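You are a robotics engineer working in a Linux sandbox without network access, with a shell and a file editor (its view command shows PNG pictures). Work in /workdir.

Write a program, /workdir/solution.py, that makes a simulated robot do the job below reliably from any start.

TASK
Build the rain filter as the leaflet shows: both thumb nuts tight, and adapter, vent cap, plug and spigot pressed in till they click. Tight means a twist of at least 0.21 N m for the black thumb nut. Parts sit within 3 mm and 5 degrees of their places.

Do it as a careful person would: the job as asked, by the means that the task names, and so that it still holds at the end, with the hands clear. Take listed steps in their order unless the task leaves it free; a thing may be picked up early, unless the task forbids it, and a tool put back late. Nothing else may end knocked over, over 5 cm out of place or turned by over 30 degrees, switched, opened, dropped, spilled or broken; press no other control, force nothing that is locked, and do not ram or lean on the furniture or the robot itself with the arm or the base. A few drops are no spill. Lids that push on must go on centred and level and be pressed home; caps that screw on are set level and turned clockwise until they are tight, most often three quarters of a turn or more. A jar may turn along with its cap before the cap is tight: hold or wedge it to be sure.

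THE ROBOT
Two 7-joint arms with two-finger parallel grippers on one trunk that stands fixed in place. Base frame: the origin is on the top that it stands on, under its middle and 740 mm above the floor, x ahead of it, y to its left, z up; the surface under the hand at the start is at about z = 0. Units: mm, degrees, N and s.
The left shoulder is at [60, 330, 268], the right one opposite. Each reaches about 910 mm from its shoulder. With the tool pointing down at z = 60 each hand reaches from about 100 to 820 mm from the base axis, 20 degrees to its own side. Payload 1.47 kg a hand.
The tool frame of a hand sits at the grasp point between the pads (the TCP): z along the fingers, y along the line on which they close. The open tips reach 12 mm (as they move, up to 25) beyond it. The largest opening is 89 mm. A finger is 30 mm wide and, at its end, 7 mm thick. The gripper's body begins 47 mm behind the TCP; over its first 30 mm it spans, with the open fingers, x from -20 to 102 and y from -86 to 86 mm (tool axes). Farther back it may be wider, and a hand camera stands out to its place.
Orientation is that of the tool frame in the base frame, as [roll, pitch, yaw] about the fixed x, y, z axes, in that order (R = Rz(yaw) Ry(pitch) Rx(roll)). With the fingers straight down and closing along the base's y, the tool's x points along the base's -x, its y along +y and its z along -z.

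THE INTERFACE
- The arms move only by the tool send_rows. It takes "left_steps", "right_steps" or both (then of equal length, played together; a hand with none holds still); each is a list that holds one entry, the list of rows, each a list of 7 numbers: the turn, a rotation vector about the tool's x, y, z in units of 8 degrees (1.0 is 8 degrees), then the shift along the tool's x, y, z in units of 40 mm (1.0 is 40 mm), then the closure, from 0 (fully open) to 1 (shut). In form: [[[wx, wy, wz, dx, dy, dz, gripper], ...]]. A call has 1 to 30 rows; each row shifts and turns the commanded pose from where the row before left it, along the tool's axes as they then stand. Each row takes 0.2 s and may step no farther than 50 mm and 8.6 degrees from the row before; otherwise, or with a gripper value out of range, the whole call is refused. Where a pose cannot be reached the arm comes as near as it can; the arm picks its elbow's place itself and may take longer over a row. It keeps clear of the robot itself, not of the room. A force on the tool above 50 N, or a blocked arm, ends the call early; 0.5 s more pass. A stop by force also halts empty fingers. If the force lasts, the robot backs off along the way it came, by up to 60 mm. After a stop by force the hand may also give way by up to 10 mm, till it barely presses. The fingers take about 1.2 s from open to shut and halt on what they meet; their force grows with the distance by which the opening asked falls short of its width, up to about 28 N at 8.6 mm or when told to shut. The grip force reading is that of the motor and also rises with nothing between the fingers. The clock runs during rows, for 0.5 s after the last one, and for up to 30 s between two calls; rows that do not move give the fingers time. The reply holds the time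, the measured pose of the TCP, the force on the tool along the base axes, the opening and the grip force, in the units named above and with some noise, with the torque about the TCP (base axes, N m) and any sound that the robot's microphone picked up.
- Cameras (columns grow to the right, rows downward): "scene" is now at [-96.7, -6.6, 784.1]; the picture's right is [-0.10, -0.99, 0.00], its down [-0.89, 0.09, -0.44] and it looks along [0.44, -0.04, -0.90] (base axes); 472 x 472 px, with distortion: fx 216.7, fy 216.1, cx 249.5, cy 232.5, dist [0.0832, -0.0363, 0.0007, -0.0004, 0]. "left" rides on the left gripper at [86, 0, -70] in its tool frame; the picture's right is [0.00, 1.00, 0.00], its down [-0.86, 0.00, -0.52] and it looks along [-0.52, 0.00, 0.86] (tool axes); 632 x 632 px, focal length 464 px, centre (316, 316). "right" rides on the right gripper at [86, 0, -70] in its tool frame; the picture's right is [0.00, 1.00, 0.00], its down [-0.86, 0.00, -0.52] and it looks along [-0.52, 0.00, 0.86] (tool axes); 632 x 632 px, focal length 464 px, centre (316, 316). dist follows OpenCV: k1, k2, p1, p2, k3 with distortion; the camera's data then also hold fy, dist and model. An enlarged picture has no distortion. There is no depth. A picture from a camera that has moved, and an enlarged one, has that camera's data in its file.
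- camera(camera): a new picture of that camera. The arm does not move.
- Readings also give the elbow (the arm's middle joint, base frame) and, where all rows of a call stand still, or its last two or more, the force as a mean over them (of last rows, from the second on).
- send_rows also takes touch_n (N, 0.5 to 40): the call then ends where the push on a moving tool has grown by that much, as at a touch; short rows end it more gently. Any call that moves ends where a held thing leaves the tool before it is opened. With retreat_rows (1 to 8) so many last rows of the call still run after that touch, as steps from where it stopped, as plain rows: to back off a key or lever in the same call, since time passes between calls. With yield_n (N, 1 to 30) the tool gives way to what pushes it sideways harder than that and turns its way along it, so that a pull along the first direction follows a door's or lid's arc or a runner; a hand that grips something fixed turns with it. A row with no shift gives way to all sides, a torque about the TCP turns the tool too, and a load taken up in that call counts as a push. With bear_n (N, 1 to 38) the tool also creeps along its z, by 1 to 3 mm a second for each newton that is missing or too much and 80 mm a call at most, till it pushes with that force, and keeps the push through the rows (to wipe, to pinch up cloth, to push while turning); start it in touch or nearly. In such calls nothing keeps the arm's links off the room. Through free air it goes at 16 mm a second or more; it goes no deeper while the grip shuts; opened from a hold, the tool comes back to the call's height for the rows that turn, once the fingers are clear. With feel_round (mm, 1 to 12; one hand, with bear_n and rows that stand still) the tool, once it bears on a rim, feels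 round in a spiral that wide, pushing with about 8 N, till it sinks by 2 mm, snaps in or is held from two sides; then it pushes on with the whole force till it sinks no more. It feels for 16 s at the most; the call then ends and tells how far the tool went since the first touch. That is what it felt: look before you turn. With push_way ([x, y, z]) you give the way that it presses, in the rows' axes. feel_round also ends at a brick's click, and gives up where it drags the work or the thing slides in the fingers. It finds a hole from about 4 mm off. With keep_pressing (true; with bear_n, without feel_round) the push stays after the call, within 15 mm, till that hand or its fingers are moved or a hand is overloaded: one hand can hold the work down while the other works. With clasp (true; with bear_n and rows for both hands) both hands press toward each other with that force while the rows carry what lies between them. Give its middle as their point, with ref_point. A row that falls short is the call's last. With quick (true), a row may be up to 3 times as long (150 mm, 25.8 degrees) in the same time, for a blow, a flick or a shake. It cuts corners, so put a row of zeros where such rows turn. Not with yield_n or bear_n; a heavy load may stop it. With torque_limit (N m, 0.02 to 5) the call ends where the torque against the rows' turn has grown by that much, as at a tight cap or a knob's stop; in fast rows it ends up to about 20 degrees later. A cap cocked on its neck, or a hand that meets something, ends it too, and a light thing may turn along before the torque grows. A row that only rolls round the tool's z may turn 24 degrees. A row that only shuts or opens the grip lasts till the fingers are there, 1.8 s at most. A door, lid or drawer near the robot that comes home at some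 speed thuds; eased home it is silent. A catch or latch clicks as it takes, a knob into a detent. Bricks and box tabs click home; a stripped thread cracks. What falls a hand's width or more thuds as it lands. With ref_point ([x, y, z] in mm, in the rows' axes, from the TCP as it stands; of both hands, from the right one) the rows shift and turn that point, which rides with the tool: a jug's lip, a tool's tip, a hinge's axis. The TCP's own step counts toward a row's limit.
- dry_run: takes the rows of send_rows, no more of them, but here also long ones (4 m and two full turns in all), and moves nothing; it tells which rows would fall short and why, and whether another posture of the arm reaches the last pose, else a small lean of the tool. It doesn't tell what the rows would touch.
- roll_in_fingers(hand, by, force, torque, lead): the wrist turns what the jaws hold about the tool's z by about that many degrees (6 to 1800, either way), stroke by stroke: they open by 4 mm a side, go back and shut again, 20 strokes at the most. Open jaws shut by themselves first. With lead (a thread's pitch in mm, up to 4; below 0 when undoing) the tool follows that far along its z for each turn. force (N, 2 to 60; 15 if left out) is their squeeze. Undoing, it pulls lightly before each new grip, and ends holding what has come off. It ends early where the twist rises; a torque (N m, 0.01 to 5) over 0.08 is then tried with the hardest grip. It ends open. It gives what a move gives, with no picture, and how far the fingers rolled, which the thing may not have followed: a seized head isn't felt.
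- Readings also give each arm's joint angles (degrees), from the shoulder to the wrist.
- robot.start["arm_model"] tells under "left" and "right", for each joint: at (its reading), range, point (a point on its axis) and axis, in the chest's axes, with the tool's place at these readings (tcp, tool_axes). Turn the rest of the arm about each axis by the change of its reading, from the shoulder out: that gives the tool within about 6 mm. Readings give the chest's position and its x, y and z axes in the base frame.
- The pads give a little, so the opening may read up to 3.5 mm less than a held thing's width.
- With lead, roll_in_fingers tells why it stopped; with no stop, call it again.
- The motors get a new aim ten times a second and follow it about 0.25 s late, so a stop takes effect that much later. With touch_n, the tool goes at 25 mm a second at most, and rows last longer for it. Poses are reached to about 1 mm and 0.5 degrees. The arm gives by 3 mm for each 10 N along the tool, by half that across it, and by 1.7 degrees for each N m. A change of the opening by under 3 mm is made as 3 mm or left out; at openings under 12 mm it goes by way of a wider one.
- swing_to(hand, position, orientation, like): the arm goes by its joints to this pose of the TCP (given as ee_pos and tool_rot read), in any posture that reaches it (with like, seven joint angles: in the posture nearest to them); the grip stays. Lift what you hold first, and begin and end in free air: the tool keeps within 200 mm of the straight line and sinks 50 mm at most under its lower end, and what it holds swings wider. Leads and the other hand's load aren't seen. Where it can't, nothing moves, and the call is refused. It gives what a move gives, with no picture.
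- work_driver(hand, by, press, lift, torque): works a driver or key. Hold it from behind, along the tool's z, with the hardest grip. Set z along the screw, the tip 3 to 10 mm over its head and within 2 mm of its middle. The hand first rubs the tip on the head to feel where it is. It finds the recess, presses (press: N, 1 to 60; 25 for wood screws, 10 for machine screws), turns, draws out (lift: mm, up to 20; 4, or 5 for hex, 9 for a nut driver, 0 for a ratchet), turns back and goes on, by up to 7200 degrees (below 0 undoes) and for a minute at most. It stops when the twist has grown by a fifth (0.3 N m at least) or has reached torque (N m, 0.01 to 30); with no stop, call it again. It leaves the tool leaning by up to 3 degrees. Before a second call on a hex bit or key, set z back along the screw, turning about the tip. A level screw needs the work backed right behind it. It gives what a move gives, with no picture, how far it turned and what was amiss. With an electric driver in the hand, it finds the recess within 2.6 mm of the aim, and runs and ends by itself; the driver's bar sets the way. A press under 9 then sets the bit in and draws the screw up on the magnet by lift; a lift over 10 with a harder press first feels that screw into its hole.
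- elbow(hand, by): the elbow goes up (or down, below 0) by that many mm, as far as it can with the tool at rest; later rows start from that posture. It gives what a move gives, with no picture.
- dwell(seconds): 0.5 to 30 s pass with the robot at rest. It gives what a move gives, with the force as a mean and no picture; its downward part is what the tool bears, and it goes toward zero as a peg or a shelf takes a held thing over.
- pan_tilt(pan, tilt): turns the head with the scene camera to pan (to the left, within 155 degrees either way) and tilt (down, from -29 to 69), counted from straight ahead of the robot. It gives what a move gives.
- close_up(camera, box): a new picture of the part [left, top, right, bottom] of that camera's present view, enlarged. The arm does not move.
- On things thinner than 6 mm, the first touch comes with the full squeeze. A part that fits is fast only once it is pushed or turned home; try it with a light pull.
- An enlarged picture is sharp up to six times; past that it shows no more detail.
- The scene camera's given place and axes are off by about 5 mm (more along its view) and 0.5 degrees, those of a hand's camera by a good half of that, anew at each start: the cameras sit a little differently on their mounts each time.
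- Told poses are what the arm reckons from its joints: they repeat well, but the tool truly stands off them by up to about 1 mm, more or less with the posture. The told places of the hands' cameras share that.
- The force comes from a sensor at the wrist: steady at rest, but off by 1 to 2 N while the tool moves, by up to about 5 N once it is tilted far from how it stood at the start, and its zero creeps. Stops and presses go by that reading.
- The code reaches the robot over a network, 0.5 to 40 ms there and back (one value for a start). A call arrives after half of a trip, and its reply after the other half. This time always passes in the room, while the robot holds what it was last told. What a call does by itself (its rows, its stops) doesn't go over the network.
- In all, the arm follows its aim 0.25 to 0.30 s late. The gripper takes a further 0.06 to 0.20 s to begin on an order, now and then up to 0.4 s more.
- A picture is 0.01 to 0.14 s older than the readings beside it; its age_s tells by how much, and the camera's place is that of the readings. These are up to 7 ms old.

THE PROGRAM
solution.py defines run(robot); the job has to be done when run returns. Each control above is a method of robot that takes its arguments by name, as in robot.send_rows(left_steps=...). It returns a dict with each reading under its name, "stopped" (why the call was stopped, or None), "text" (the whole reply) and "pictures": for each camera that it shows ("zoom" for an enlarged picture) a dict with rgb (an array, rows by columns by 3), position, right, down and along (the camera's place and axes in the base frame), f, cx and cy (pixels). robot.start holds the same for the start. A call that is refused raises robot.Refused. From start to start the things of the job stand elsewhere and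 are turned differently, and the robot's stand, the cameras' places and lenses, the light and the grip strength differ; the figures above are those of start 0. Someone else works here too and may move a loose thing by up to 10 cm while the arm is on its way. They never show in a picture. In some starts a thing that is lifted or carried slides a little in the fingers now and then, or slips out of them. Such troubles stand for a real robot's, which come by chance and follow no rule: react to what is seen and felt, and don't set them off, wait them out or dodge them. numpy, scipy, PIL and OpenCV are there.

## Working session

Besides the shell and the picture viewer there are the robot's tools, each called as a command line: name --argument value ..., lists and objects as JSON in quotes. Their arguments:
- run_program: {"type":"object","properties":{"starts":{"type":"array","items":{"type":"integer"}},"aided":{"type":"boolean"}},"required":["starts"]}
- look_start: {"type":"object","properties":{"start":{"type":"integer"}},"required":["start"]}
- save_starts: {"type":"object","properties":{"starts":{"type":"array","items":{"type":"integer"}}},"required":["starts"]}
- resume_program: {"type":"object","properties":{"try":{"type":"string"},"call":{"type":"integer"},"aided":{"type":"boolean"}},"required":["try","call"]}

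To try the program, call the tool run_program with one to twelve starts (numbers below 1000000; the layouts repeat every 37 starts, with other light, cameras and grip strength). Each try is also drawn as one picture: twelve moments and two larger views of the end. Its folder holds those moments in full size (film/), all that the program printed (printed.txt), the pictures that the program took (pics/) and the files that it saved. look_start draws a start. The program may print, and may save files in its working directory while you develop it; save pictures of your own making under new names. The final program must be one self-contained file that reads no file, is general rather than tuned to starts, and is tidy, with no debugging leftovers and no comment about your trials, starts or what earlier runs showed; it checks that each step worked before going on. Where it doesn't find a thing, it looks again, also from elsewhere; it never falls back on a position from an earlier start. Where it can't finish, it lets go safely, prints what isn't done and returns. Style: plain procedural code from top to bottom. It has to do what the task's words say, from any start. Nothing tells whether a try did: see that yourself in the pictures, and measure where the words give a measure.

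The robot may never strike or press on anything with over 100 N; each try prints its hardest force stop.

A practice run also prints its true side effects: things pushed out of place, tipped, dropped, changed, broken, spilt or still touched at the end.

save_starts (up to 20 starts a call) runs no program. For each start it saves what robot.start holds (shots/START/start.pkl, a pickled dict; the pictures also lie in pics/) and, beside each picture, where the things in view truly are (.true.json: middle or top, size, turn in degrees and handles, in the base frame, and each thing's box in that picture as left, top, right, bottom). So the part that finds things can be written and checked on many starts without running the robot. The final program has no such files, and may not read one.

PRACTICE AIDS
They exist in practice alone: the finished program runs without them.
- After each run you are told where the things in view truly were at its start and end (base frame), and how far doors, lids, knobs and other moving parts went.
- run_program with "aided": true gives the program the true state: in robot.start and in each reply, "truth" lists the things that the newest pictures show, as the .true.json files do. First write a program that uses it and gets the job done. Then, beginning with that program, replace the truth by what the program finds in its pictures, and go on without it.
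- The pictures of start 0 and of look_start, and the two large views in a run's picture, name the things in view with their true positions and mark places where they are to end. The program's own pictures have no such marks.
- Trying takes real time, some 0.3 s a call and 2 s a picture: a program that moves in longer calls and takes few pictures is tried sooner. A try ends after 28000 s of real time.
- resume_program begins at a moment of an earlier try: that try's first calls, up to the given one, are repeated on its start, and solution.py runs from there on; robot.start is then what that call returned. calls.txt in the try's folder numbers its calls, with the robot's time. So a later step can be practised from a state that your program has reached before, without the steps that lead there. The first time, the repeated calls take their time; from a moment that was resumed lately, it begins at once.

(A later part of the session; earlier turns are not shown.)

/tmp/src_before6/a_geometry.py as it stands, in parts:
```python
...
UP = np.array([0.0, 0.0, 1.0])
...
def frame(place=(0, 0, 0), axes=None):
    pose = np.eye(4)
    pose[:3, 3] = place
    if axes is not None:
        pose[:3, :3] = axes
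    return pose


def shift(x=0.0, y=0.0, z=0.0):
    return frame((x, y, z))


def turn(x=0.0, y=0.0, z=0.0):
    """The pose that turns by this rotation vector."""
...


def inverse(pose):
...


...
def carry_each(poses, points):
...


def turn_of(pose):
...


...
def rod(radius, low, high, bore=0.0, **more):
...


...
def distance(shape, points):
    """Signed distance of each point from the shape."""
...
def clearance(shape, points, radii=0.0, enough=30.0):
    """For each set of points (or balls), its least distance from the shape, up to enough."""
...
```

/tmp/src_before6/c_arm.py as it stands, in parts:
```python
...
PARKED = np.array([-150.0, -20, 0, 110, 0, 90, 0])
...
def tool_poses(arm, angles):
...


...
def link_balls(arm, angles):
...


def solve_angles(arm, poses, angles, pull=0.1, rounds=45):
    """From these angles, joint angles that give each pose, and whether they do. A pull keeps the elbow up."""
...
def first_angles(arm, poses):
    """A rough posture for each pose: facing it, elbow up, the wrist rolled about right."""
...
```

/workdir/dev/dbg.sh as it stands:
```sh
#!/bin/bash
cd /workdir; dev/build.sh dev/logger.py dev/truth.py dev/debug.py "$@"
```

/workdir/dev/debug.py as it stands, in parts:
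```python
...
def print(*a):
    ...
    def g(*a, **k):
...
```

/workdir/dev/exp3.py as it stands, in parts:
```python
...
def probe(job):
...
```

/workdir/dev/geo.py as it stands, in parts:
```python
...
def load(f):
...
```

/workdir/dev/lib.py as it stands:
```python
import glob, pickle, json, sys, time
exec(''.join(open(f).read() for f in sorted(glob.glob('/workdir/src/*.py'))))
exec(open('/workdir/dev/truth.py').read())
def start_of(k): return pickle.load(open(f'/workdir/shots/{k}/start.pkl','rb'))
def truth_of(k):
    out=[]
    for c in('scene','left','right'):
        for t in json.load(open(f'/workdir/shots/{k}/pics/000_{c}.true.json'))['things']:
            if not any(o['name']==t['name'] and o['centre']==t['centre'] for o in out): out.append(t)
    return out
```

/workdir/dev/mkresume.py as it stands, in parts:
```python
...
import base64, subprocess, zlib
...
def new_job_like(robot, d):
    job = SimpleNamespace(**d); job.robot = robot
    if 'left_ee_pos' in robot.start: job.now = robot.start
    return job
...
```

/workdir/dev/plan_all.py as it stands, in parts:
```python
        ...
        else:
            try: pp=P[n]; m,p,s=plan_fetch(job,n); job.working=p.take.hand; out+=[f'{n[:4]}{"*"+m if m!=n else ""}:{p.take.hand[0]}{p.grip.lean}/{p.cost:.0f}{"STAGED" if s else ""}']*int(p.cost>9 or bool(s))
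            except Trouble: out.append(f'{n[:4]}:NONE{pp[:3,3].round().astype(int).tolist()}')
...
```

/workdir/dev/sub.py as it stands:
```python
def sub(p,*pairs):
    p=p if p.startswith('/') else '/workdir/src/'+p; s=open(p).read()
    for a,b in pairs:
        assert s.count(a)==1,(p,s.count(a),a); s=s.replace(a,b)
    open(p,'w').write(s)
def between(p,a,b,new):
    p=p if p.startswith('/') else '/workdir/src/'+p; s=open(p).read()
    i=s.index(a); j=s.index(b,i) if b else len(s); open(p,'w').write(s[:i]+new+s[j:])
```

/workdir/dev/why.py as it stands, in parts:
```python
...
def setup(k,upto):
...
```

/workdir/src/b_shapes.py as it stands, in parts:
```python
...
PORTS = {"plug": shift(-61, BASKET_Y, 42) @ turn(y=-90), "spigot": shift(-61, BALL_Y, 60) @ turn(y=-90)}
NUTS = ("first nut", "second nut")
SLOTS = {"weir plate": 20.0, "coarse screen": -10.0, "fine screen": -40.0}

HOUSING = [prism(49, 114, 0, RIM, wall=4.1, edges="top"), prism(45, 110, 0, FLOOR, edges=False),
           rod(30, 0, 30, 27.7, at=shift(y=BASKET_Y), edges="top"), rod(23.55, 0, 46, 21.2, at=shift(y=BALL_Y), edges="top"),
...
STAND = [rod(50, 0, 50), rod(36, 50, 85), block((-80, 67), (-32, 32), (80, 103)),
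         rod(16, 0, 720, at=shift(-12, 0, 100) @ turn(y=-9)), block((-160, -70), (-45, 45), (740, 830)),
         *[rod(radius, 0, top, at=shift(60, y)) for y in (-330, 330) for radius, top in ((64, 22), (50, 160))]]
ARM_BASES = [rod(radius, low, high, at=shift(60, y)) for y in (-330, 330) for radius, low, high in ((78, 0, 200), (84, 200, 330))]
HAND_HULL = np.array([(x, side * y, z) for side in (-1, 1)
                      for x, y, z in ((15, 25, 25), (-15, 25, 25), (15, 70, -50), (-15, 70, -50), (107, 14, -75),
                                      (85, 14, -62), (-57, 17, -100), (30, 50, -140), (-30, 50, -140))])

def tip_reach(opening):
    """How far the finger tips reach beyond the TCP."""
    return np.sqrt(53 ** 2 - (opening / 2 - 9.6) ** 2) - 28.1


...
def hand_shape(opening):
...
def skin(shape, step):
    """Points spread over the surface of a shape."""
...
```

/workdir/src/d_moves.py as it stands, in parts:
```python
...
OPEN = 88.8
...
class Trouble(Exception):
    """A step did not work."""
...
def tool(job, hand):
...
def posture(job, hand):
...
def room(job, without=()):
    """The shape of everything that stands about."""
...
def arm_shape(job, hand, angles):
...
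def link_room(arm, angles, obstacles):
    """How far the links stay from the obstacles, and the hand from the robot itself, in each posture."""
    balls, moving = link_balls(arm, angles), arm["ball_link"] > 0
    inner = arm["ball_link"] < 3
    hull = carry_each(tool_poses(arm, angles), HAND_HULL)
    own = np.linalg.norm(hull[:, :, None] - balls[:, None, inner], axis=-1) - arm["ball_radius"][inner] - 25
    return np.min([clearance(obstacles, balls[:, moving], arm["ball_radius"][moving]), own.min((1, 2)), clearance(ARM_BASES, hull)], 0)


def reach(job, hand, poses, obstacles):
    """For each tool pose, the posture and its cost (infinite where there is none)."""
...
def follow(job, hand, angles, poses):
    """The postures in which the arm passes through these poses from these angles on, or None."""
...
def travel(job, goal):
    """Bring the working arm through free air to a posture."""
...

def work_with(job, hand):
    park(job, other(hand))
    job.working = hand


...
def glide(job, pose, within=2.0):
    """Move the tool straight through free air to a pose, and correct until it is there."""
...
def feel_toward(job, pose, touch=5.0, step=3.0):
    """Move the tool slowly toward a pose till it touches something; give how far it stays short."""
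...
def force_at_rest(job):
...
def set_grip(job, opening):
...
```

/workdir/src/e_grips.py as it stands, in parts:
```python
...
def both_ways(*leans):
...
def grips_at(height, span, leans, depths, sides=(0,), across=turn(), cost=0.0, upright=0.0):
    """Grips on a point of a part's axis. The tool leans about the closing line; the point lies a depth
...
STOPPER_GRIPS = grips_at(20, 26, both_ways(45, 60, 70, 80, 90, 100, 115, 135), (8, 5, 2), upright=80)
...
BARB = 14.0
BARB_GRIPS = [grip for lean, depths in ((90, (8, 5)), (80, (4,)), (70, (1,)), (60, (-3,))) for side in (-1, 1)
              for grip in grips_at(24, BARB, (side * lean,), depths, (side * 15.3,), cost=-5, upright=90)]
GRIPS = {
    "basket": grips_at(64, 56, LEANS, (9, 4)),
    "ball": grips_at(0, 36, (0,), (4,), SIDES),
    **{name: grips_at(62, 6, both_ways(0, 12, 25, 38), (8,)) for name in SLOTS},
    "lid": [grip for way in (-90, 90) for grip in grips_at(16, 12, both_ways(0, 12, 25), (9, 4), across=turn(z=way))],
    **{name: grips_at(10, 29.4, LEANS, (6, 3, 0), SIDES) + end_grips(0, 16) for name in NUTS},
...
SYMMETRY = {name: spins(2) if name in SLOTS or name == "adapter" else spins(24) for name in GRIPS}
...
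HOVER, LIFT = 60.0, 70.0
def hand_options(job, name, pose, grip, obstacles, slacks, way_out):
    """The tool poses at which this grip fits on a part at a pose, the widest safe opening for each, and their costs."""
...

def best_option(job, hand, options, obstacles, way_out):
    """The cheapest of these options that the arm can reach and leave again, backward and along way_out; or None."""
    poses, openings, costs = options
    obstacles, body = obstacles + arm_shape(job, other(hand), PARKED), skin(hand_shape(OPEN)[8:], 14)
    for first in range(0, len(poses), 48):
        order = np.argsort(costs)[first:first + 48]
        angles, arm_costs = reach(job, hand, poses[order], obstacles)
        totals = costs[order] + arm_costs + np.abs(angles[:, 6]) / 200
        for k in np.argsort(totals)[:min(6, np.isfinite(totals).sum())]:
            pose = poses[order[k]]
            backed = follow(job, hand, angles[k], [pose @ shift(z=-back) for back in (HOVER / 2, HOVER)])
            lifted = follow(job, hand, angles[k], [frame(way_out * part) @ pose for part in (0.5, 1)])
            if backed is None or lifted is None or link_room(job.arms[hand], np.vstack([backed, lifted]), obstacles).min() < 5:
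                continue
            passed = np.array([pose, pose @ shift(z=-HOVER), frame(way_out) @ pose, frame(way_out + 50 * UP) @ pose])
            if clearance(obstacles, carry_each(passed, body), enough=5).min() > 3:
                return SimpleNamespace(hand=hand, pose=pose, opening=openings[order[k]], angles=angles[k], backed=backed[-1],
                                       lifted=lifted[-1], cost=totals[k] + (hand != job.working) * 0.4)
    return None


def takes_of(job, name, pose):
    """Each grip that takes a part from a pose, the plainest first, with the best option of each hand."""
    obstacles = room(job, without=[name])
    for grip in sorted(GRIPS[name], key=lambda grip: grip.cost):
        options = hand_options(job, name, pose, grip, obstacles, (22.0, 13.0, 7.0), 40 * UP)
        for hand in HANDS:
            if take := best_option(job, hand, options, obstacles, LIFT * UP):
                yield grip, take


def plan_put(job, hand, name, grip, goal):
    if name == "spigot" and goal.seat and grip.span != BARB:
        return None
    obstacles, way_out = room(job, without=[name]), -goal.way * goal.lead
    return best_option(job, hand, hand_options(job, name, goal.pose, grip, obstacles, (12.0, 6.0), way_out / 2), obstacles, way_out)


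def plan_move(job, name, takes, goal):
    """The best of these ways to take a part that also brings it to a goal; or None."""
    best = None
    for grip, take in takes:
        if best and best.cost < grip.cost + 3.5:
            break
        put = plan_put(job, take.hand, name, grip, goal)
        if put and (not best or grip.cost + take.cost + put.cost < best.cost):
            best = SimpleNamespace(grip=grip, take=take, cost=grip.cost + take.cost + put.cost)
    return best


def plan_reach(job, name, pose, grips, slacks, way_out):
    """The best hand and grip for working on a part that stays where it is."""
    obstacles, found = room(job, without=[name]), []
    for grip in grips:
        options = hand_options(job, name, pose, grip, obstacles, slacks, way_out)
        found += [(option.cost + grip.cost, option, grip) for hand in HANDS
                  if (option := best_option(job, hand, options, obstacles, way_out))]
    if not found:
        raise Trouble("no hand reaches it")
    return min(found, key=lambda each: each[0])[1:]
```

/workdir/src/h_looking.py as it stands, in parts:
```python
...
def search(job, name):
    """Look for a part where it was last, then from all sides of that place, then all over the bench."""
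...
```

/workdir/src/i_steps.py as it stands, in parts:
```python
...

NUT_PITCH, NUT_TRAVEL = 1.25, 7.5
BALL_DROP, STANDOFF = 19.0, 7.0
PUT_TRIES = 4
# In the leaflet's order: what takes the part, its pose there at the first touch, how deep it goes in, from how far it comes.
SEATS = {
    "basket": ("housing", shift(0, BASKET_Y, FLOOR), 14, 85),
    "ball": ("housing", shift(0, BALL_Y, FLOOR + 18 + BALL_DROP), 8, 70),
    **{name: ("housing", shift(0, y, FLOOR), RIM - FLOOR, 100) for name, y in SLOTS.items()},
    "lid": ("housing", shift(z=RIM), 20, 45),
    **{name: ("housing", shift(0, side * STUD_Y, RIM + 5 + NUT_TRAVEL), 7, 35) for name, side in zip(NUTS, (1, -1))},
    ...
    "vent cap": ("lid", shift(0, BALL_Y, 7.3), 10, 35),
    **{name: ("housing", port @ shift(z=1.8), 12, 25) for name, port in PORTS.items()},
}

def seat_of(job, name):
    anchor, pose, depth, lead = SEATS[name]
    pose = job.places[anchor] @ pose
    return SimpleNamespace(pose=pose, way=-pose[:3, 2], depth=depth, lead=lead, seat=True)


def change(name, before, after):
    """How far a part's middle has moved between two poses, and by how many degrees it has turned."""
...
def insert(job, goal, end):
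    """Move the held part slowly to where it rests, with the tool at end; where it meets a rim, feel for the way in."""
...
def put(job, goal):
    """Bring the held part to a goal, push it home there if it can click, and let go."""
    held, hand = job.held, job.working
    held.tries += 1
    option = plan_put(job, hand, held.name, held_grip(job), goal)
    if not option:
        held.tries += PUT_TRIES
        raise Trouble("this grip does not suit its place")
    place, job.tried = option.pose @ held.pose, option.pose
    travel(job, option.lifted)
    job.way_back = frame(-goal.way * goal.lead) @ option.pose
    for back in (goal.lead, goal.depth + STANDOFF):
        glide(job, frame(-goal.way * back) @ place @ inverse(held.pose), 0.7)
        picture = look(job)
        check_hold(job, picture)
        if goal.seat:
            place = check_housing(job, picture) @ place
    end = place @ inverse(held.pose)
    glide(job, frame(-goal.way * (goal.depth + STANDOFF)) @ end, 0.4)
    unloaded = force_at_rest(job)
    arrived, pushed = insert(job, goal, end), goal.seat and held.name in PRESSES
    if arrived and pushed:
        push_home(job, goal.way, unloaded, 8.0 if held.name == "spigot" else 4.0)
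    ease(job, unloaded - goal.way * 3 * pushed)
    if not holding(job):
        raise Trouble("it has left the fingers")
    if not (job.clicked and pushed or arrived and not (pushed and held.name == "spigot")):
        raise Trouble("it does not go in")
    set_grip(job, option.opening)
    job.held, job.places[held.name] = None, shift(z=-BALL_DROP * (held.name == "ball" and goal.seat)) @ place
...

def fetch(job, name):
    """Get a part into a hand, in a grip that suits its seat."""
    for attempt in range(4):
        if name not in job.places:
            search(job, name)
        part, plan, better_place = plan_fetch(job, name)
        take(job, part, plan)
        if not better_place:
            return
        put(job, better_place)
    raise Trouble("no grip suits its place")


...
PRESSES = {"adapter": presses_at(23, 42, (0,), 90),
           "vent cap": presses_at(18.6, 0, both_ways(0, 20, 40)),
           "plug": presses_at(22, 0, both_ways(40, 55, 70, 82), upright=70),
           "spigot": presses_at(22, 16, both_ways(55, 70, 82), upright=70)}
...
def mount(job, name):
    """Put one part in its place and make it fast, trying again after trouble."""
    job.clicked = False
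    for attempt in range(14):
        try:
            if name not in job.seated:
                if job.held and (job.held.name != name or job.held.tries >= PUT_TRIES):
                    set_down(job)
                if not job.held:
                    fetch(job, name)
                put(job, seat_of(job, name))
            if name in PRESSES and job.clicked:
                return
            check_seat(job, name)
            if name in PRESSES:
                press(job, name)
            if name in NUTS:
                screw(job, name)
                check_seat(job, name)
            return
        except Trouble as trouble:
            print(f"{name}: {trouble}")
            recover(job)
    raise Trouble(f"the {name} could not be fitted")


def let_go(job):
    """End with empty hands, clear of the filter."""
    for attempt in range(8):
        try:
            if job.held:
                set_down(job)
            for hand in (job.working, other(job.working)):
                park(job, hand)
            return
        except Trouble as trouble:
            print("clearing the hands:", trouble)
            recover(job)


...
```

```bash
cd /workdir; python3 - <<'E'
exec(open('dev/sub.py').read())
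s=open('src/i_steps.py').read()
i=s.index("# In the leaflet's order"); j=s.index("\n\ndef seat_of")
seats=s[i:j]; s=s[:i]+s[j:]
s=s.replace("NUT_PITCH, NUT_TRAVEL = 1.25, 7.5\n","")
open('src/i_steps.py','w').write(s)
seats=seats.replace("FLOOR + 18 + BALL_DROP","FLOOR + 18")
sub('b_shapes.py',('''"fine screen": -40.0}
''','''"fine screen": -40.0}
NUT_PITCH, NUT_TRAVEL = 1.25, 7.5
'''+seats))
sub('i_steps.py',
('''    anchor, pose, depth, lead = SEATS[name]
    pose = job.places[anchor] @ pose
''','''    """The goal at which a part is let go in its place. The ball drops the last bit into its ring."""
    anchor, pose, depth, lead = SEATS[name]
    pose = job.places[anchor] @ pose @ shift(z=BALL_DROP * (name == "ball"))
'''),
('''def fetch(job, name):
    """Get a part into a hand, in a grip that suits its seat."""
    for attempt in range(4):
        if name not in job.places:
            search(job, name)
''','''def fell_into_seat(job, name):
    """Tell whether a part is found lying in its seat, and note it if so."""
    seat = job.places[SEATS[name][0]] @ SEATS[name][1]
    moved, turned = min((change(name, job.places[name], seat @ spin) for spin in SYMMETRY[name]), key=sum)
    if moved < 3 and turned < 9:
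        job.places[name] = seat
        job.seated.append(name)
    return name in job.seated


def fetch(job, name):
    """Get a part into a hand, in a grip that suits its seat."""
    for attempt in range(4):
        if name not in job.places:
            search(job, name)
            if fell_into_seat(job, name):
                return
'''),
("""                put(job, seat_of(job, name))
            if name in PRESSES and""","""                if job.held:
                    put(job, seat_of(job, name))
            if name in PRESSES and"""))
E
cat dev/both.sh; dev/both.sh dev/plan_all.py 2>&1 | sort -n | cut -c1-200
```

```text
#!/bin/bash
export OMP_NUM_THREADS=1; cd /workdir
timeout 560 python3 $1 0 2 "${@:2}" > v/o0.txt 2>&1 &
timeout 560 python3 $1 1 2 "${@:2}" > v/o1.txt 2>&1; wait; cat v/o0.txt v/o1.txt
0 -60 9s adap:r-12/10 plug:l-80/11
1 -60 8s plug:l0/18STAGED spig:l-90/10
2 -160 4s 
3 -60 14s vent:r-25/10 spig:l-90/10
4 40 5s 
5 -60 8s spig:l-90/10
6 -160 5s 
7 -160 10s plug:r0/17STAGED
8 40 7s 
9 40 5s 
10 -60 10s spig:l-90/6STAGED
11 140 8s 
12 -10 9s plug:l100/9STAGED
13 40 15s spig:l90/4STAGED
14 -60 11s vent:l50/17
15 40 6s 
16 440 71s spig:NONE[253, 167, 21] [spigot no hand reaches it!!]
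17 -60 9s adap:r-12/10 plug:l-80/12
18 -60 8s plug:r-100/9STAGED
19 140 8s 
20 -160 12s plug:r0/17STAGED spig:r90/10
21 -110 12s spig:r-100/7STAGED
22 40 5s 
23 -60 8s 
24 -160 7s 
25 -360 70s plug*spigot:r90/5STAGED [press plug r1.2/8]
26 40 8s 
27 140 27s vent:l-102/14STAGED
28 -60 11s plug:l-100/8STAGED
29 40 8s 
30 -60 12s plug:r-100/9STAGED spig:l-90/11
31 40 6s 
32 40 6s adap:r-25/12
33 -360 14s plug*spigot:r80/3STAGED [press plug r1.2/8]
34 440 71s spig:NONE[288, 145, 21] [spigot no hand reaches it!!]
35 -160 7s 
36 -110 10s spig:r90/11
```

```bash
cd /workdir; cat > dev/x2.py <<'E'
def _go(job):
    out = []
    for hand, y0, name, home in (('left', 440, 'spigot', (260, 400, 200)), ('right', -360, 'plug', (260, -270, 200))):
        work_with(job, hand)
        pose = frame(home) @ turn(z=180) @ turn(x=180)
        ang, cost = reach(job, hand, pose[None], room(job)); travel(job, ang[0])
        seat = shift(260, y0) @ PORTS[name]
        grips = GRIPS[name] if name == 'spigot' else STOPPER_GRIPS
        for grip in grips[::1]:
            if grip.span > 30 or abs(grip.lean) < 60 or abs(grip.lean) > 100 or (grip.span == 26 and grip is not [g for g in grips if g.lean == grip.lean and g.span == 26][1]): continue
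            for A in seat @ SYMMETRY[name] @ grip.pose:
                if A[2, 2] > -0.12: continue
                A = shift(12) @ A
                T = tool(job, hand); rel = inverse(T) @ A
                rows = [[*turn_of(rel), *rel[:3, 3]]] + [[0, 0, 0, *(A[:3, :3].T @ [-2.0, 0, 0])]] * 29
                steps = [[*(np.array(r, float) / (8, 8, 8, 40, 40, 40)).tolist(), 1 - (grip.span - 9) / OPEN] for r in rows]
                try: text = job.robot.dry_run(**{hand + '_steps': [steps]})['text']
                except job.robot.Refused as e: text = str(e)
                out.append((hand, name, grip.lean, grip.span, T, posture(job, hand), A, text))
        set_grip(job, 14)
    _pickle.dump((job.arms, out), open('probe.pkl', 'wb'))
E
sed -i 's/job = SimpleNamespace(\*\*d); job.robot = robot/job = SimpleNamespace(**d); job.robot = robot; job.chance = np.random.default_rng(0)/' dev/mkresume.py
sed -i "s/        work_with(job, hand)$/        work_with(job, hand); set_grip(job, 14 if hand == 'left' else 26)/" dev/x2.py
OMP_NUM_THREADS=1 python3 dev/mkresume.py 016_start4 basket dev/x2.py
```

```text
1813 solution.py
resume 016_start4 at call 74
```

resume_program --try "016_start4" --call 74

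```text
start 4: the program ran to its end; ended at 118 s after 342 calls; force stops 0; side effects: none; picture: runs/020_start4/film.png
truly, at the start (base frame, mm): weir plate middle [365.0, 300.0, 44.0], turned -90.0 degrees; coarse screen middle [365.0, 258.0, 44.0], turned -90.0 degrees; fine screen middle [365.0, 342.0, 44.0], turned -90.0 degrees; leaf basket middle [259.0, 266.0, 36.0], turned -168.0 degrees; float ball middle [186.0, -332.0, 18.0], turned -27.0 degrees; filter lid middle [390.0, 40.0, 64.0], turned -90.0 degrees; black thumb nut middle [133.0, -148.0, 8.0], turned -55.0 degrees; black thumb nut middle [196.0, -128.0, 8.0], turned 40.0 degrees; downspout adapter middle [36.0, 151.0, 22.0], turned 55.0 degrees; vent cap middle [449.0, -109.0, 10.0], turned 25.0 degrees; drain plug middle [267.0, -215.0, 21.0], turned -113.0 degrees; hose spigot middle [342.0, -216.0, 21.0], turned -75.0 degrees; filter leaflet middle [611.0, -28.0, 133.0], turned -90.0 degrees; folded crew t-shirt middle [358.0, 588.0, 29.0], turned -89.0 degrees
truly, at the end (base frame, mm): weir plate middle [365.0, 300.0, 44.0], turned -90.0 degrees; coarse screen middle [365.0, 258.0, 44.0], turned -90.0 degrees; fine screen middle [365.0, 342.0, 44.0], turned -90.0 degrees; leaf basket middle [259.0, 266.0, 36.0], turned -168.0 degrees; float ball middle [186.0, -332.0, 18.0], turned -27.0 degrees; filter lid middle [390.0, 40.0, 64.0], turned -90.0 degrees; black thumb nut middle [133.0, -148.0, 8.0], turned -55.0 degrees; black thumb nut middle [196.0, -128.0, 8.0], turned 40.0 degrees; downspout adapter middle [36.0, 151.0, 22.0], turned 55.0 degrees; vent cap middle [449.0, -109.0, 10.0], turned 25.0 degrees; drain plug middle [267.0, -215.0, 21.0],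 turned -113.0 degrees; hose spigot middle [342.0, -216.0, 21.0], turned -75.0 degrees; cracked roller middle [245.0, -450.0, 20.0], turned -90.0 degrees; brass thumb nut middle [250.0, -585.0, 113.0], turned -90.0 degrees; steel roller middle [250.0, -585.0, 78.0], turned 90.0 degrees; nylon roller middle [250.0, -585.0, 44.0], turned 90.0 degrees
```

```bash
cd /workdir; cat > dev/t29.py <<'E'
exec(open('/workdir/dev/states.py').read())
import re, collections
arms,out=pickle.load(open('/workdir/runs/020_start4/probe.pkl','rb'))
tab=collections.defaultdict(list); B=[]
for h,name,lean,span,T,ang,A,text in out:
    m=re.search(r"\(row (\d+): ([^;]*);",text)
    k=int(m[1]) if m else 31; lead=2*(k-2)-12
    spin=np.degrees(np.arctan2(-A[1,2],-A[2,2]))
    tab[h,span,lean,round(A[0,0]),round(float(np.linalg.norm(A[1:3,3]-(358,60) if h=='left' else A[1:3,3]-(-288,42)))) ].append((round(spin),lead if k>1 else -99,(m[2][-4:] if m else '')))
    if m and k>1 and 'body' in m[2]: B.append((h,span,shift(-2*(k-1.5))@A))
for k,v in tab.items(): print(k,' '.join(f"{s}:{l}{'' if w in('body','') else w}" for s,l,w in sorted(v)))
pickle.dump(B,open('/workdir/dev/probe_b.pkl','wb'))
E
OMP_NUM_THREADS=1 python3 dev/t29.py
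```

```text
('left', 14.0, -90, 1, 17) -75:-99 -60:-99 -45:-99 -30:-99 -15:-99 0:-99 15:-99 30:-99 45:-99 60:-99der) 75:-99
('left', 14.0, -90, 1, 20) -75:-99 -60:-99 -45:-99 -30:-99 -15:-99 0:-99 15:-99 30:-99 45:-99 60:-99der) 75:-99
('left', 14.0, 90, -1, 17) -75:-99 -60:-99 -45:-99 -30:-99 -15:-99 0:-99 15:-99 30:-99 45:4 60:4 75:4
('left', 14.0, 90, -1, 20) -75:-99 -60:-99 -45:-99 -30:-99 -15:-99 0:-99 15:-99 30:-99 45:4 60:4 75:4
('left', 14.0, -80, 1, 18) -75:-99 -60:-99 -45:-99 -30:-99 -15:-99 0:-99 15:-99der) 30:-99der) 45:-99der) 60:-99der) 75:-99der)
('left', 14.0, 80, -1, 18) -75:-99 -60:-99 -45:-99 -30:-99 -15:-99 0:-99 15:-99 30:-99 45:2 60:4 75:4
('left', 14.0, -70, 1, 17) -75:-99 -60:-99 -45:-99 -30:-99 -15:-99 0:-99 15:-99der) 30:-99der) 45:-99der) 60:-99 75:-99der)
('left', 14.0, 70, -1, 17) -75:-99 -60:-99 -45:-99 -30:-99 -15:-99 0:-99 15:-99 30:-99 45:-99 60:-99 75:4
('left', 14.0, -60, 1, 16) -75:-99 -60:-99 -45:-99 -30:-99 -15:-99 0:-99 15:-99der) 30:-99der) 45:-99der) 60:-99der) 75:-99der)
('left', 14.0, 60, -1, 16) -75:-99 -60:-99 -45:-99 -30:-99 -15:-99 0:-99 15:-99 30:-99 45:-99 60:-99 75:-99
('left', 26, -100, 1, 19) -75:24 -60:24 -45:24 -30:14 -15:12 0:-99 15:-99 30:-99 45:-99der) 60:-99der) 75:-99der)
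('left', 26, -90, 1, 20) -75:-99 -60:-99 -45:-99 -30:-99 -15:-99 0:-99 15:-99 30:-99 45:-99der) 60:-99der) 75:-99
('left', 26, -80, 1, 19) -75:-99 -60:-99 -45:-99der) -30:-99 -15:-99 0:-99 15:-99der) 30:-99der) 45:-99der) 60:-99der) 75:-99der)
('left', 26, -70, 1, 19) -75:-99 -60:-99 -45:-99 -30:-99 -15:-99 0:-99 15:-99der) 30:-99der) 45:-99der) 60:-99der) 75:-99der)
('left', 26, -60, 1, 17) -75:-99 -60:-99 -45:-99 -30:-99 -15:-99 0:-99 15:-99der) 30:-99der) 45:-99der) 60:-99der) 75:-99
('left', 26, 60, -1, 17) -75:-99 -60:-99 -45:-99 -30:-99 -15:-99 0:-99 15:-99 30:-99 45:-99 60:-99 75:-99
('left', 26, 70, -1, 19) -75:-99 -60:-99 -45:-99 -30:-99 -15:-99 0:-99 15:-99 30:-99 45:-99 60:-99 75:24
('left', 26, 80, -1, 19) -75:-99 -60:-99 -45:-99 -30:-99 -15:-99 0:-99 15:-99 30:-99 45:22 60:24 75:24
('left', 26, 90, -1, 20) -75:-99 -60:-99 -45:-99 -30:-99 -15:-99 0:-99 15:-99 30:-12 45:24 60:24 75:24
('left', 26, 100, -1, 19) -75:-99 -60:-99 -45:-99 -30:-99 -15:-99 0:-99 15:-99 30:22 45:24 60:24 75:24
('right', 26, -100, 1, 19) -75:26 -60:26 -45:14 -30:10 -15:8der) 0:-99der) 15:-99der) 30:-99der) 45:-99der) 60:-99der) 75:-99der)
('right', 26, -90, 1, 20) -75:-99der) -60:-99der) -45:-99der) -30:-99der) -15:-99der) 0:-99der) 15:-99der) 30:-99der) 45:-99der) 60:-99der) 75:-99der)
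('right', 26, -80, 1, 19) -75:-99 -60:-99der) -45:-99der) -30:-99der) -15:-99der) 0:-99der) 15:-99der) 30:24 45:26 60:-99der) 75:-99der)
('right', 26, -70, 1, 19) -75:-99 -60:-99der) -45:-99der) -30:-99der) -15:-99der) 0:-99der) 15:-99der) 30:-99der) 45:-99der) 60:-99der) 75:-99der)
('right', 26, -60, 1, 17) -75:-99 -60:-99der) -45:-99der) -30:-99der) -15:-99der) 0:-99der) 15:-99der) 30:-99der) 45:-99der) 60:-99der) 75:-99der)
('right', 26, 60, -1, 17) -75:-99 -60:-99 -45:-99 -30:-99 -15:-99 0:-99 15:-99 30:-99 45:-99 60:-99 75:-99
('right', 26, 70, -1, 19) -75:-99 -60:-99 -45:-99 -30:-99 -15:-99 0:-99 15:-99 30:-99 45:14 60:28 75:30
('right', 26, 80, -1, 19) -75:-99 -60:-99 -45:-99 -30:-99 -15:-99 0:-99 15:-99 30:18 45:26 60:26 75:28
('right', 26, 90, -1, 20) -75:-99 -60:-99 -45:-99 -30:-99 -15:-99 0:-99 15:-99 30:24 45:26 60:28 75:30
('right', 26, 100, -1, 19) -75:-99 -60:-99 -45:-99 -30:-99 -15:-99 0:-99 15:16 30:24 45:26 60:28 75:30
```

```bash
cd /workdir; cat > dev/t30.py <<'E'
exec(open('/workdir/dev/states.py').read())
from scipy.optimize import differential_evolution
arms,rows=pickle.load(open('/workdir/dev/probe_rows.pkl','rb'))
arm=arms['right']; S=[]
for c,P,ang,oang,why in rows:
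    B=link_balls(arm,ang)[0]; L=arm['ball_link']; Rr=arm['ball_radius']
    if c==(0,0) or 'body' not in why or (distance(STAND,B[L>1])-Rr[L>1]).min()<45 or P[2,3]>150: continue
    S.append((c,26,P))
n0=len(S)
for h,span,P in pickle.load(open('/workdir/dev/probe_b.pkl','rb')): S.append(((60,330) if h=='left' else (60,-330),span,P))
C=np.array([s[0] for s in S]); O=np.array([s[1] for s in S]); P=np.array([s[2] for s in S]); print(n0,len(S))
def gaps(p):
    a,z1,D1,z2,D2,y3,z3,D3,x4,z4,D4,z5,D5=p
    pts=[(0*O,s*(O/2+a),z1+0*O,D1) for s in(-1,1)]+[(0*O,0*O,z2+0*O,D2)]+[(0*O,s*y3+0*O,z3+0*O,D3) for s in(-1,1)]+[(x4+0*O,0*O,z4+0*O,D4),(0*O,0*O,z5+0*O,D5)]
    return np.array([np.linalg.norm((np.einsum('nij,jn->ni',P[:,:3,:3],np.array(q[:3]))+P[:,:3,3])[:,:2]-C,axis=1)-q[3] for q in pts]).T
def cost(p):
    g=gaps(p).min(1); w=np.where(np.arange(len(g))<n0,3,1.2)
    return np.log1p((g/w)**2).sum()
r=differential_evolution(cost,[(-13,15),(-10,25),(80,115),(-110,-50),(90,140),(0,70),(-70,-10),(60,120),(70,110),(-100,-55),(60,110),(-200,-110),(90,130)],seed=0,maxiter=500,popsize=14,tol=1e-4)
print(r.x,r.fun); g=gaps(r.x)
for j in range(g.shape[1]): print(j,np.sort(g.min(1)[g.argmin(1)==j]).round(0))
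E
OMP_NUM_THREADS=1 python3 dev/t30.py
```

```text
80 129
[ -10.    17.8   98.4 -100.8  128.6   70.   -38.8   64.   110.   -74.5   71.9 -149.4  128.4] 144.6648364599156
0 [-19. -14. -14. -13. -12. -12. -10. -10.  -9.  -9.  -7.  -7.  -7.  -6.  -5.  -5.  -4.  -4.  -3.  -3.  -2.  -1.  -1.  -1.  -1.  -0.  -0.  -0.  -0.  -0.   0.   0.   0.
   0.   1.   1.   1.   1.   1.   2.   2.   2.   2.   2.   2.   3.   3.   4.   4.   4.   4.   5.   5.   6.   7.]
1 [-19. -15. -14. -14. -13. -13. -11. -10.  -8.  -7.  -6.  -4.  -4.  -4.  -1.  -1.  -1.  -1.  -1.  -0.  -0.  -0.  -0.  -0.  -0.  -0.  -0.   0.   0.   0.   0.   1.   1.
   2.   2.   2.   3.   3.   5.]
2 [-6. -4. -2. -0. -0.  0.  0.  2.  3.  9.]
3 [-1. -0.  0.  2.  6.  7.]
4 [-2. -1. -1.  1.]
5 [-14. -10.  -7.  -3.  -3.  -1.  -0.  -0.   1.   1.   2.   3.   5.   6.  17.]
6 []
```

```bash
cd /workdir; python3 - <<'E'
exec(open('dev/sub.py').read())
between('b_shapes.py','ARM_BASES = ','\n\n\ndef tip_reach','''# The robot keeps its hands, taken as a few balls, out of these columns round its arms' feet.
ARM_BASES = [rod(radius, low, high, at=shift(60, y))
             for y in (-330, 330) for radius, low, high in ((70, 0, 200), (78, 200, 330))]
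HULL_PLACES = np.array([(0, 0, 18), (0, 0, -100), (0, 0, -150), (0, -75, -45), (0, 75, -45), (108, 0, -75)])
HULL_RADII = np.array([23, 54, 54, 2, 2, 6])''')
sub('b_shapes.py',("port @ shift(z=1.8), 12, 25)","port @ shift(z=1.8), 12, 20)"))
sub('d_moves.py',("""    hull = carry_each(tool_poses(arm, angles), HAND_HULL)
    own = np.linalg.norm(hull[:, :, None] - balls[:, None, inner], axis=-1) - arm["ball_radius"][inner] - 25
    return np.min([clearance(obstacles, balls[:, moving], arm["ball_radius"][moving]), own.min((1, 2)), clearance(ARM_BASES, hull)], 0)
""","""    hull = carry_each(tool_poses(arm, angles), HULL_PLACES)
    own = np.linalg.norm(hull[:, :, None] - balls[:, None, inner], axis=-1) - arm["ball_radius"][inner]
    return np.min([clearance(obstacles, balls[:, moving], arm["ball_radius"][moving]),
                   (own.min(2) - HULL_RADII).min(1) - 10, clearance(ARM_BASES, hull, HULL_RADII)], 0)
"""))
sub('e_grips.py',
('''def best_option(job, hand, options, obstacles, way_out):
    """The cheapest of these options that the arm can reach and leave again, backward and along way_out; or None."""''',
'''def best_option(job, hand, options, obstacles, way_out):
    """The cheapest of these options that the arm can reach and leave again, both backward and by the motions in
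    way_out; or None."""'''),
("[frame(way_out * part) @ pose for part in (0.5, 1)]","[motion @ pose for motion in way_out]"),
("np.vstack([backed, lifted]), obstacles).min() < 5","np.vstack([backed, lifted]), obstacles).min() < 7.5"),
("frame(way_out) @ pose, frame(way_out + 50 * UP) @ pose])","way_out[-1] @ pose, shift(z=50) @ way_out[-1] @ pose])"),
("best_option(job, hand, options, obstacles, LIFT * UP)","best_option(job, hand, options, obstacles, [shift(z=LIFT / 2), shift(z=LIFT)])"),
("best_option(job, hand, options, obstacles, way_out))]","best_option(job, hand, options, obstacles, [frame(way_out)]))]"),
("grips_at(24, BARB,","grips_at(23.5, BARB,"))
between('e_grips.py','def plan_put(','def plan_move','''def backing(place, way, back, slant):
    """The motion that draws a part back from its place against the way in, swinging it aside by up to slant."""
    pivot = frame(place[:3, 3] + 4 * way)
    return pivot @ turn(z=slant * min(back / 10, 1)) @ inverse(pivot) @ frame(-way * back)


def plan_put(job, hand, name, grip, goal):
    """The best option for bringing a part in this grip to a goal; or None. The spigot can be pushed home by its
    barb only; where that leaves the hand no room before the port, it goes in on a slant."""
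    pushed_in = name == "spigot" and goal.seat
    if pushed_in and grip.span != BARB:
        return None
    obstacles = room(job, without=[name])
    options = hand_options(job, name, goal.pose, grip, obstacles, (12.0, 6.0), -goal.way * goal.lead / 2)
    for slant in both_ways(0, 25) if pushed_in else [0]:
        way_out = [backing(goal.pose, goal.way, goal.lead * part, slant) for part in (0.3, 0.6, 1)]
        if option := best_option(job, hand, options, obstacles, way_out):
            option.slant = slant
            return option


''')
sub('e_grips.py',("for slant in both_ways(0, 25) if pushed_in else [0]:","for slant in (0, -25, 25) if pushed_in else (0,):"))
sub('i_steps.py',
("""    job.way_back = frame(-goal.way * goal.lead) @ option.pose
    for back in (goal.lead, goal.depth + STANDOFF):
        glide(job, frame(-goal.way * back) @ place @ inverse(held.pose), 0.7)
""","""
    def tool_at(back):
        return backing(place, goal.way, back, option.slant) @ place @ inverse(held.pose)

    job.way_back = tool_at(goal.lead)
    for back in (goal.lead, goal.depth + STANDOFF):
        glide(job, tool_at(back), 0.7)
"""),
("""    end = place @ inverse(held.pose)
    glide(job, frame(-goal.way * (goal.depth + STANDOFF)) @ end, 0.4)
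    unloaded = force_at_rest(job)
    arrived, pushed = insert(job, goal, end), goal.seat and held.name in PRESSES
""","""    glide(job, tool_at(goal.depth + STANDOFF), 0.4)
    unloaded = force_at_rest(job)
    for back in (10, 7, 4, 1) if option.slant else ():
        if feel_toward(job, tool_at(back), 10.0, 2.0) > 2.5:
            raise Trouble("it does not go in")
    arrived, pushed = insert(job, goal, tool_at(0)), goal.seat and held.name in PRESSES
"""))
E
sed -i 's/{"STAGED" if s else ""}/{"STAGED" if s else ""}/' dev/plan_all.py; dev/both.sh dev/plan_all.py 16 34 25 33 2>&1 | sort -n | cut -c1-200; cat dev/why.py
```

```text
16 440 75s spig:NONE[253, 167, 21] [spigot no hand reaches it!!]
25 -360 12s [press plug l1.2/5]
33 -360 14s plug*spigot:r80/3STAGED [press plug l1.2/5]
34 440 75s spig:NONE[288, 145, 21] [spigot no hand reaches it!!]
exec(open('/workdir/dev/lib.py').read())
np.set_printoptions(precision=1,suppress=True,linewidth=150)
def setup(k,upto):
    st=start_of(k); P=true_places(truth_of(k)); P.update(true_fixtures(P))
    for n in('plug','spigot'):
        if n in P and P[n][0,2]>0: P[n]=P[n]@shift(z=2*MID[n])@turn(x=180)
    job=SimpleNamespace(now=st,arms={h:describe_arm(st,h) for h in HANDS},places=P,held=None,working='right',failures=[])
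    for n in SEATS:
        if n==upto: return job
        P[n]=seat_of(job,n).pose
def why(job,n,goal=None):
    P=job.places; g=goal or seat_of(job,n); ob=room(job,without=[n])
    near={m:round(float(clearance(placed(SHAPES[m],P[m]),carry(P[n],SKINS[n]))),1) for m in P if m!=n}
    print(n,(inverse(P['housing'])@P[n])[:3,3],'axis',P[n][:3,2],{m:v for m,v in near.items() if v<25})
    o=[]
    for grip in GRIPS[n]:
        t=hand_options(job,n,P[n],grip,ob,(22.,13.,7.),40*UP); p=hand_options(job,n,g.pose,grip,ob,(12.,6.),-g.way*g.lead/2)
        if len(t[0]): o.append(f"{grip.lean}:{len(t[0])}{''.join(h[0] for h in HANDS if best_option(job,h,t,ob,LIFT*UP))}>{len(p[0])}{''.join(h[0] for h in HANDS if best_option(job,h,p,ob,-g.way*g.lead))}")
    print('   ',' '.join(o))
if __name__=='__main__' and len(sys.argv)>1 and ':' in sys.argv[1]:
  for a in sys.argv[1:]:
    k,n=a.split(':'); print(k,end=' '); why(setup(int(k),n),n)
```

```bash
cd /workdir; cat > dev/t31.py <<'E'
exec(open('/workdir/dev/why.py').read())
job=setup(16,'spigot'); g=seat_of(job,'spigot'); ob=room(job,without=['spigot']); h='left'; arm=job.arms[h]
ob2=ob+arm_shape(job,'right',PARKED); body=skin(hand_shape(OPEN)[8:],14)
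for grip in BARB_GRIPS:
    if grip.lean<0: continue
    poses,op,c=hand_options(job,'spigot',g.pose,grip,ob,(12.,6.),-g.way*g.lead/2)
    for P in poses:
        spin=np.degrees(np.arctan2(-P[1,2],-P[2,2]))
        if spin<25: continue
        seeds=first_angles(arm,P[None]); ang,ok=solve_angles(arm,P[None],seeds,pull=0.15)
        hull=carry_each(P[None],HULL_PLACES)
        print(grip.lean,round(spin),ok,ang[0].round(),'room',link_room(arm,ang,ob2),'bases',distance(ARM_BASES,hull[0])-HULL_RADII)
        for sl in(-25,):
            W=[backing(g.pose,g.way,b,sl)@P for b in (6,12,20)]; f=follow(job,h,ang[0],W)
            print('     ',None if f is None else link_room(arm,f,ob2),clearance(ob2,carry_each(np.array(W),body)))
E
OMP_NUM_THREADS=1 python3 dev/t31.py
```

```text
90 30 [False] [-56. -48.   0. 177.  17.  73. 115.] room [20.] bases [ 9.1  7.  16.6 26.6 86.2 -1.5]
      [9.1 7.8 1.8] [14.   6.3 12.9]
90 45 [ True] [-63. -20.  -1. 171.  19.  72. 103.] room [9.1] bases [ 9.1 24.  46.5 28.2 86.9 17.4]
      [ 5.8 -5.3 -1.4] [ 0.1 -1.9 -1. ]
90 30 [False] [-57. -48.  -0. 177.  17.  73. 115.] room [19.3] bases [ 9.6  8.  17.8 26.5 87.4  0. ]
      [10.   8.7  2.9] [13.4  5.5 12.7]
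90 45 [ True] [-63. -20.  -1. 171.  19.  72. 103.] room [9.7] bases [ 9.7 25.6 47.8 28.6 88.6 19.5]
      [ 6.6 -4.  -0.3] [ 1.7 -2.1  0. ]
80 45 [ True] [-73. -24.  -1. 175.  22.  72.  96.] room [7.2] bases [ 9.1 10.9 31.8 17.2 80.4  7.2]
      [ 9.3 11.8  7.3] [16.1  5.1 11.1]
80 60 [ True] [-77.  -1.  -0. 164.  22.  76.  91.] room [9.1] bases [ 9.1 26.4 60.8 25.8 75.8 18.4]
      [ 9.3 -7.9 -0.7] [-1.9 -2.4 -2.4]
80 75 [ True] [-79.  18.   1. 154.  21.  82.  90.] room [9.1] bases [ 9.1 36.4 76.2 39.  66.4 25.5]
      [  1.7 -23.6 -16.4] [ -3.1  -7.  -10.4]
70 45 [False] [-85. -26.  -1. 177.  24.  74.  87.] room [-2.1] bases [ 8.3 -3.1 19.   5.7 72.5 -2.7]
      [ 6.1 11.4  7. ] [26.1 16.7 22.4]
70 60 [ True] [-86.  -1.  -0. 167.  24.  75.  86.] room [4.4] bases [ 8.3 12.7 45.7 14.6 67.4  4.4]
      [ 8.8 11.4  7. ] [11.   0.7  4.9]
70 75 [ True] [-88.  18.   1. 157.  22.  81.  87.] room [8.3] bases [ 8.3 22.8 61.1 28.5 57.4  9. ]
      [8.8 5.6 7. ] [ 2.5 -7.6 -5.1]
60 75 [ True] [-98.  18.   1. 159.  23.  80.  84.] room [-5.7] bases [ 6.8  8.7 45.8 17.2 47.5 -5.7]
      [ 7.7 10.9  6.6] [21.8  4.6  8.9]
```

```bash
cd /workdir && ls && wc -l src/*.py && ls dev && ls runs | tail -40
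```

```text
__pycache__
dev
pics
runs
shots
solution.py
src
start0
v
  197 src/a_geometry.py
  116 src/b_shapes.py
  103 src/c_arm.py
  258 src/d_moves.py
  150 src/e_grips.py
  130 src/f_fitting.py
  191 src/g_finding.py
   99 src/h_looking.py
  458 src/i_steps.py
 1702 total
_resume.py
ba.py
ba1.py
ba1_ctool.pkl
ba1_tool.pkl
ba2.pkl
ba2.py
base0.py
both.sh
build.sh
cal0.pkl
cal0l.pkl
calib0.py
calls.py
data.py
dbg.sh
debug.py
exp1.py
exp2.py
exp3.py
geo.py
lib.py
logger.py
mkresume.py
mont.py
mounts.pkl
old10.py
old_finding.py
plan_all.py
probe.py
probe_b.pkl
probe_rows.pkl
slips.py
states.py
sub.py
surv.py
t1.py
t10.py
t11.py
t12.py
t13.py
t2.py
t20.py
t21.py
t22.py
t23.py
t24.py
t25.py
t26.py
t27.py
t28.py
t29.py
t3.py
t30.py
t31.py
t4.py
t5.py
t6.py
t7.py
t8.py
t9.py
truth.py
why.py
x1.py
x2.py
011_start22
011_start23
011_start30
011_start9
012_start12
012_start23
012_start30
012_start9
013_start16
014_start13
014_start14
014_start16
014_start19
014_start25
014_start27
014_start29
014_start3
014_start31
014_start34
014_start4
014_start7
015_start0
015_start2
015_start5
016_start0
016_start1
016_start13
016_start16
016_start20
016_start25
016_start27
016_start3
016_start33
016_start34
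016_start4
016_start7
017_start25
018_start4
019_start3
020_start4
```

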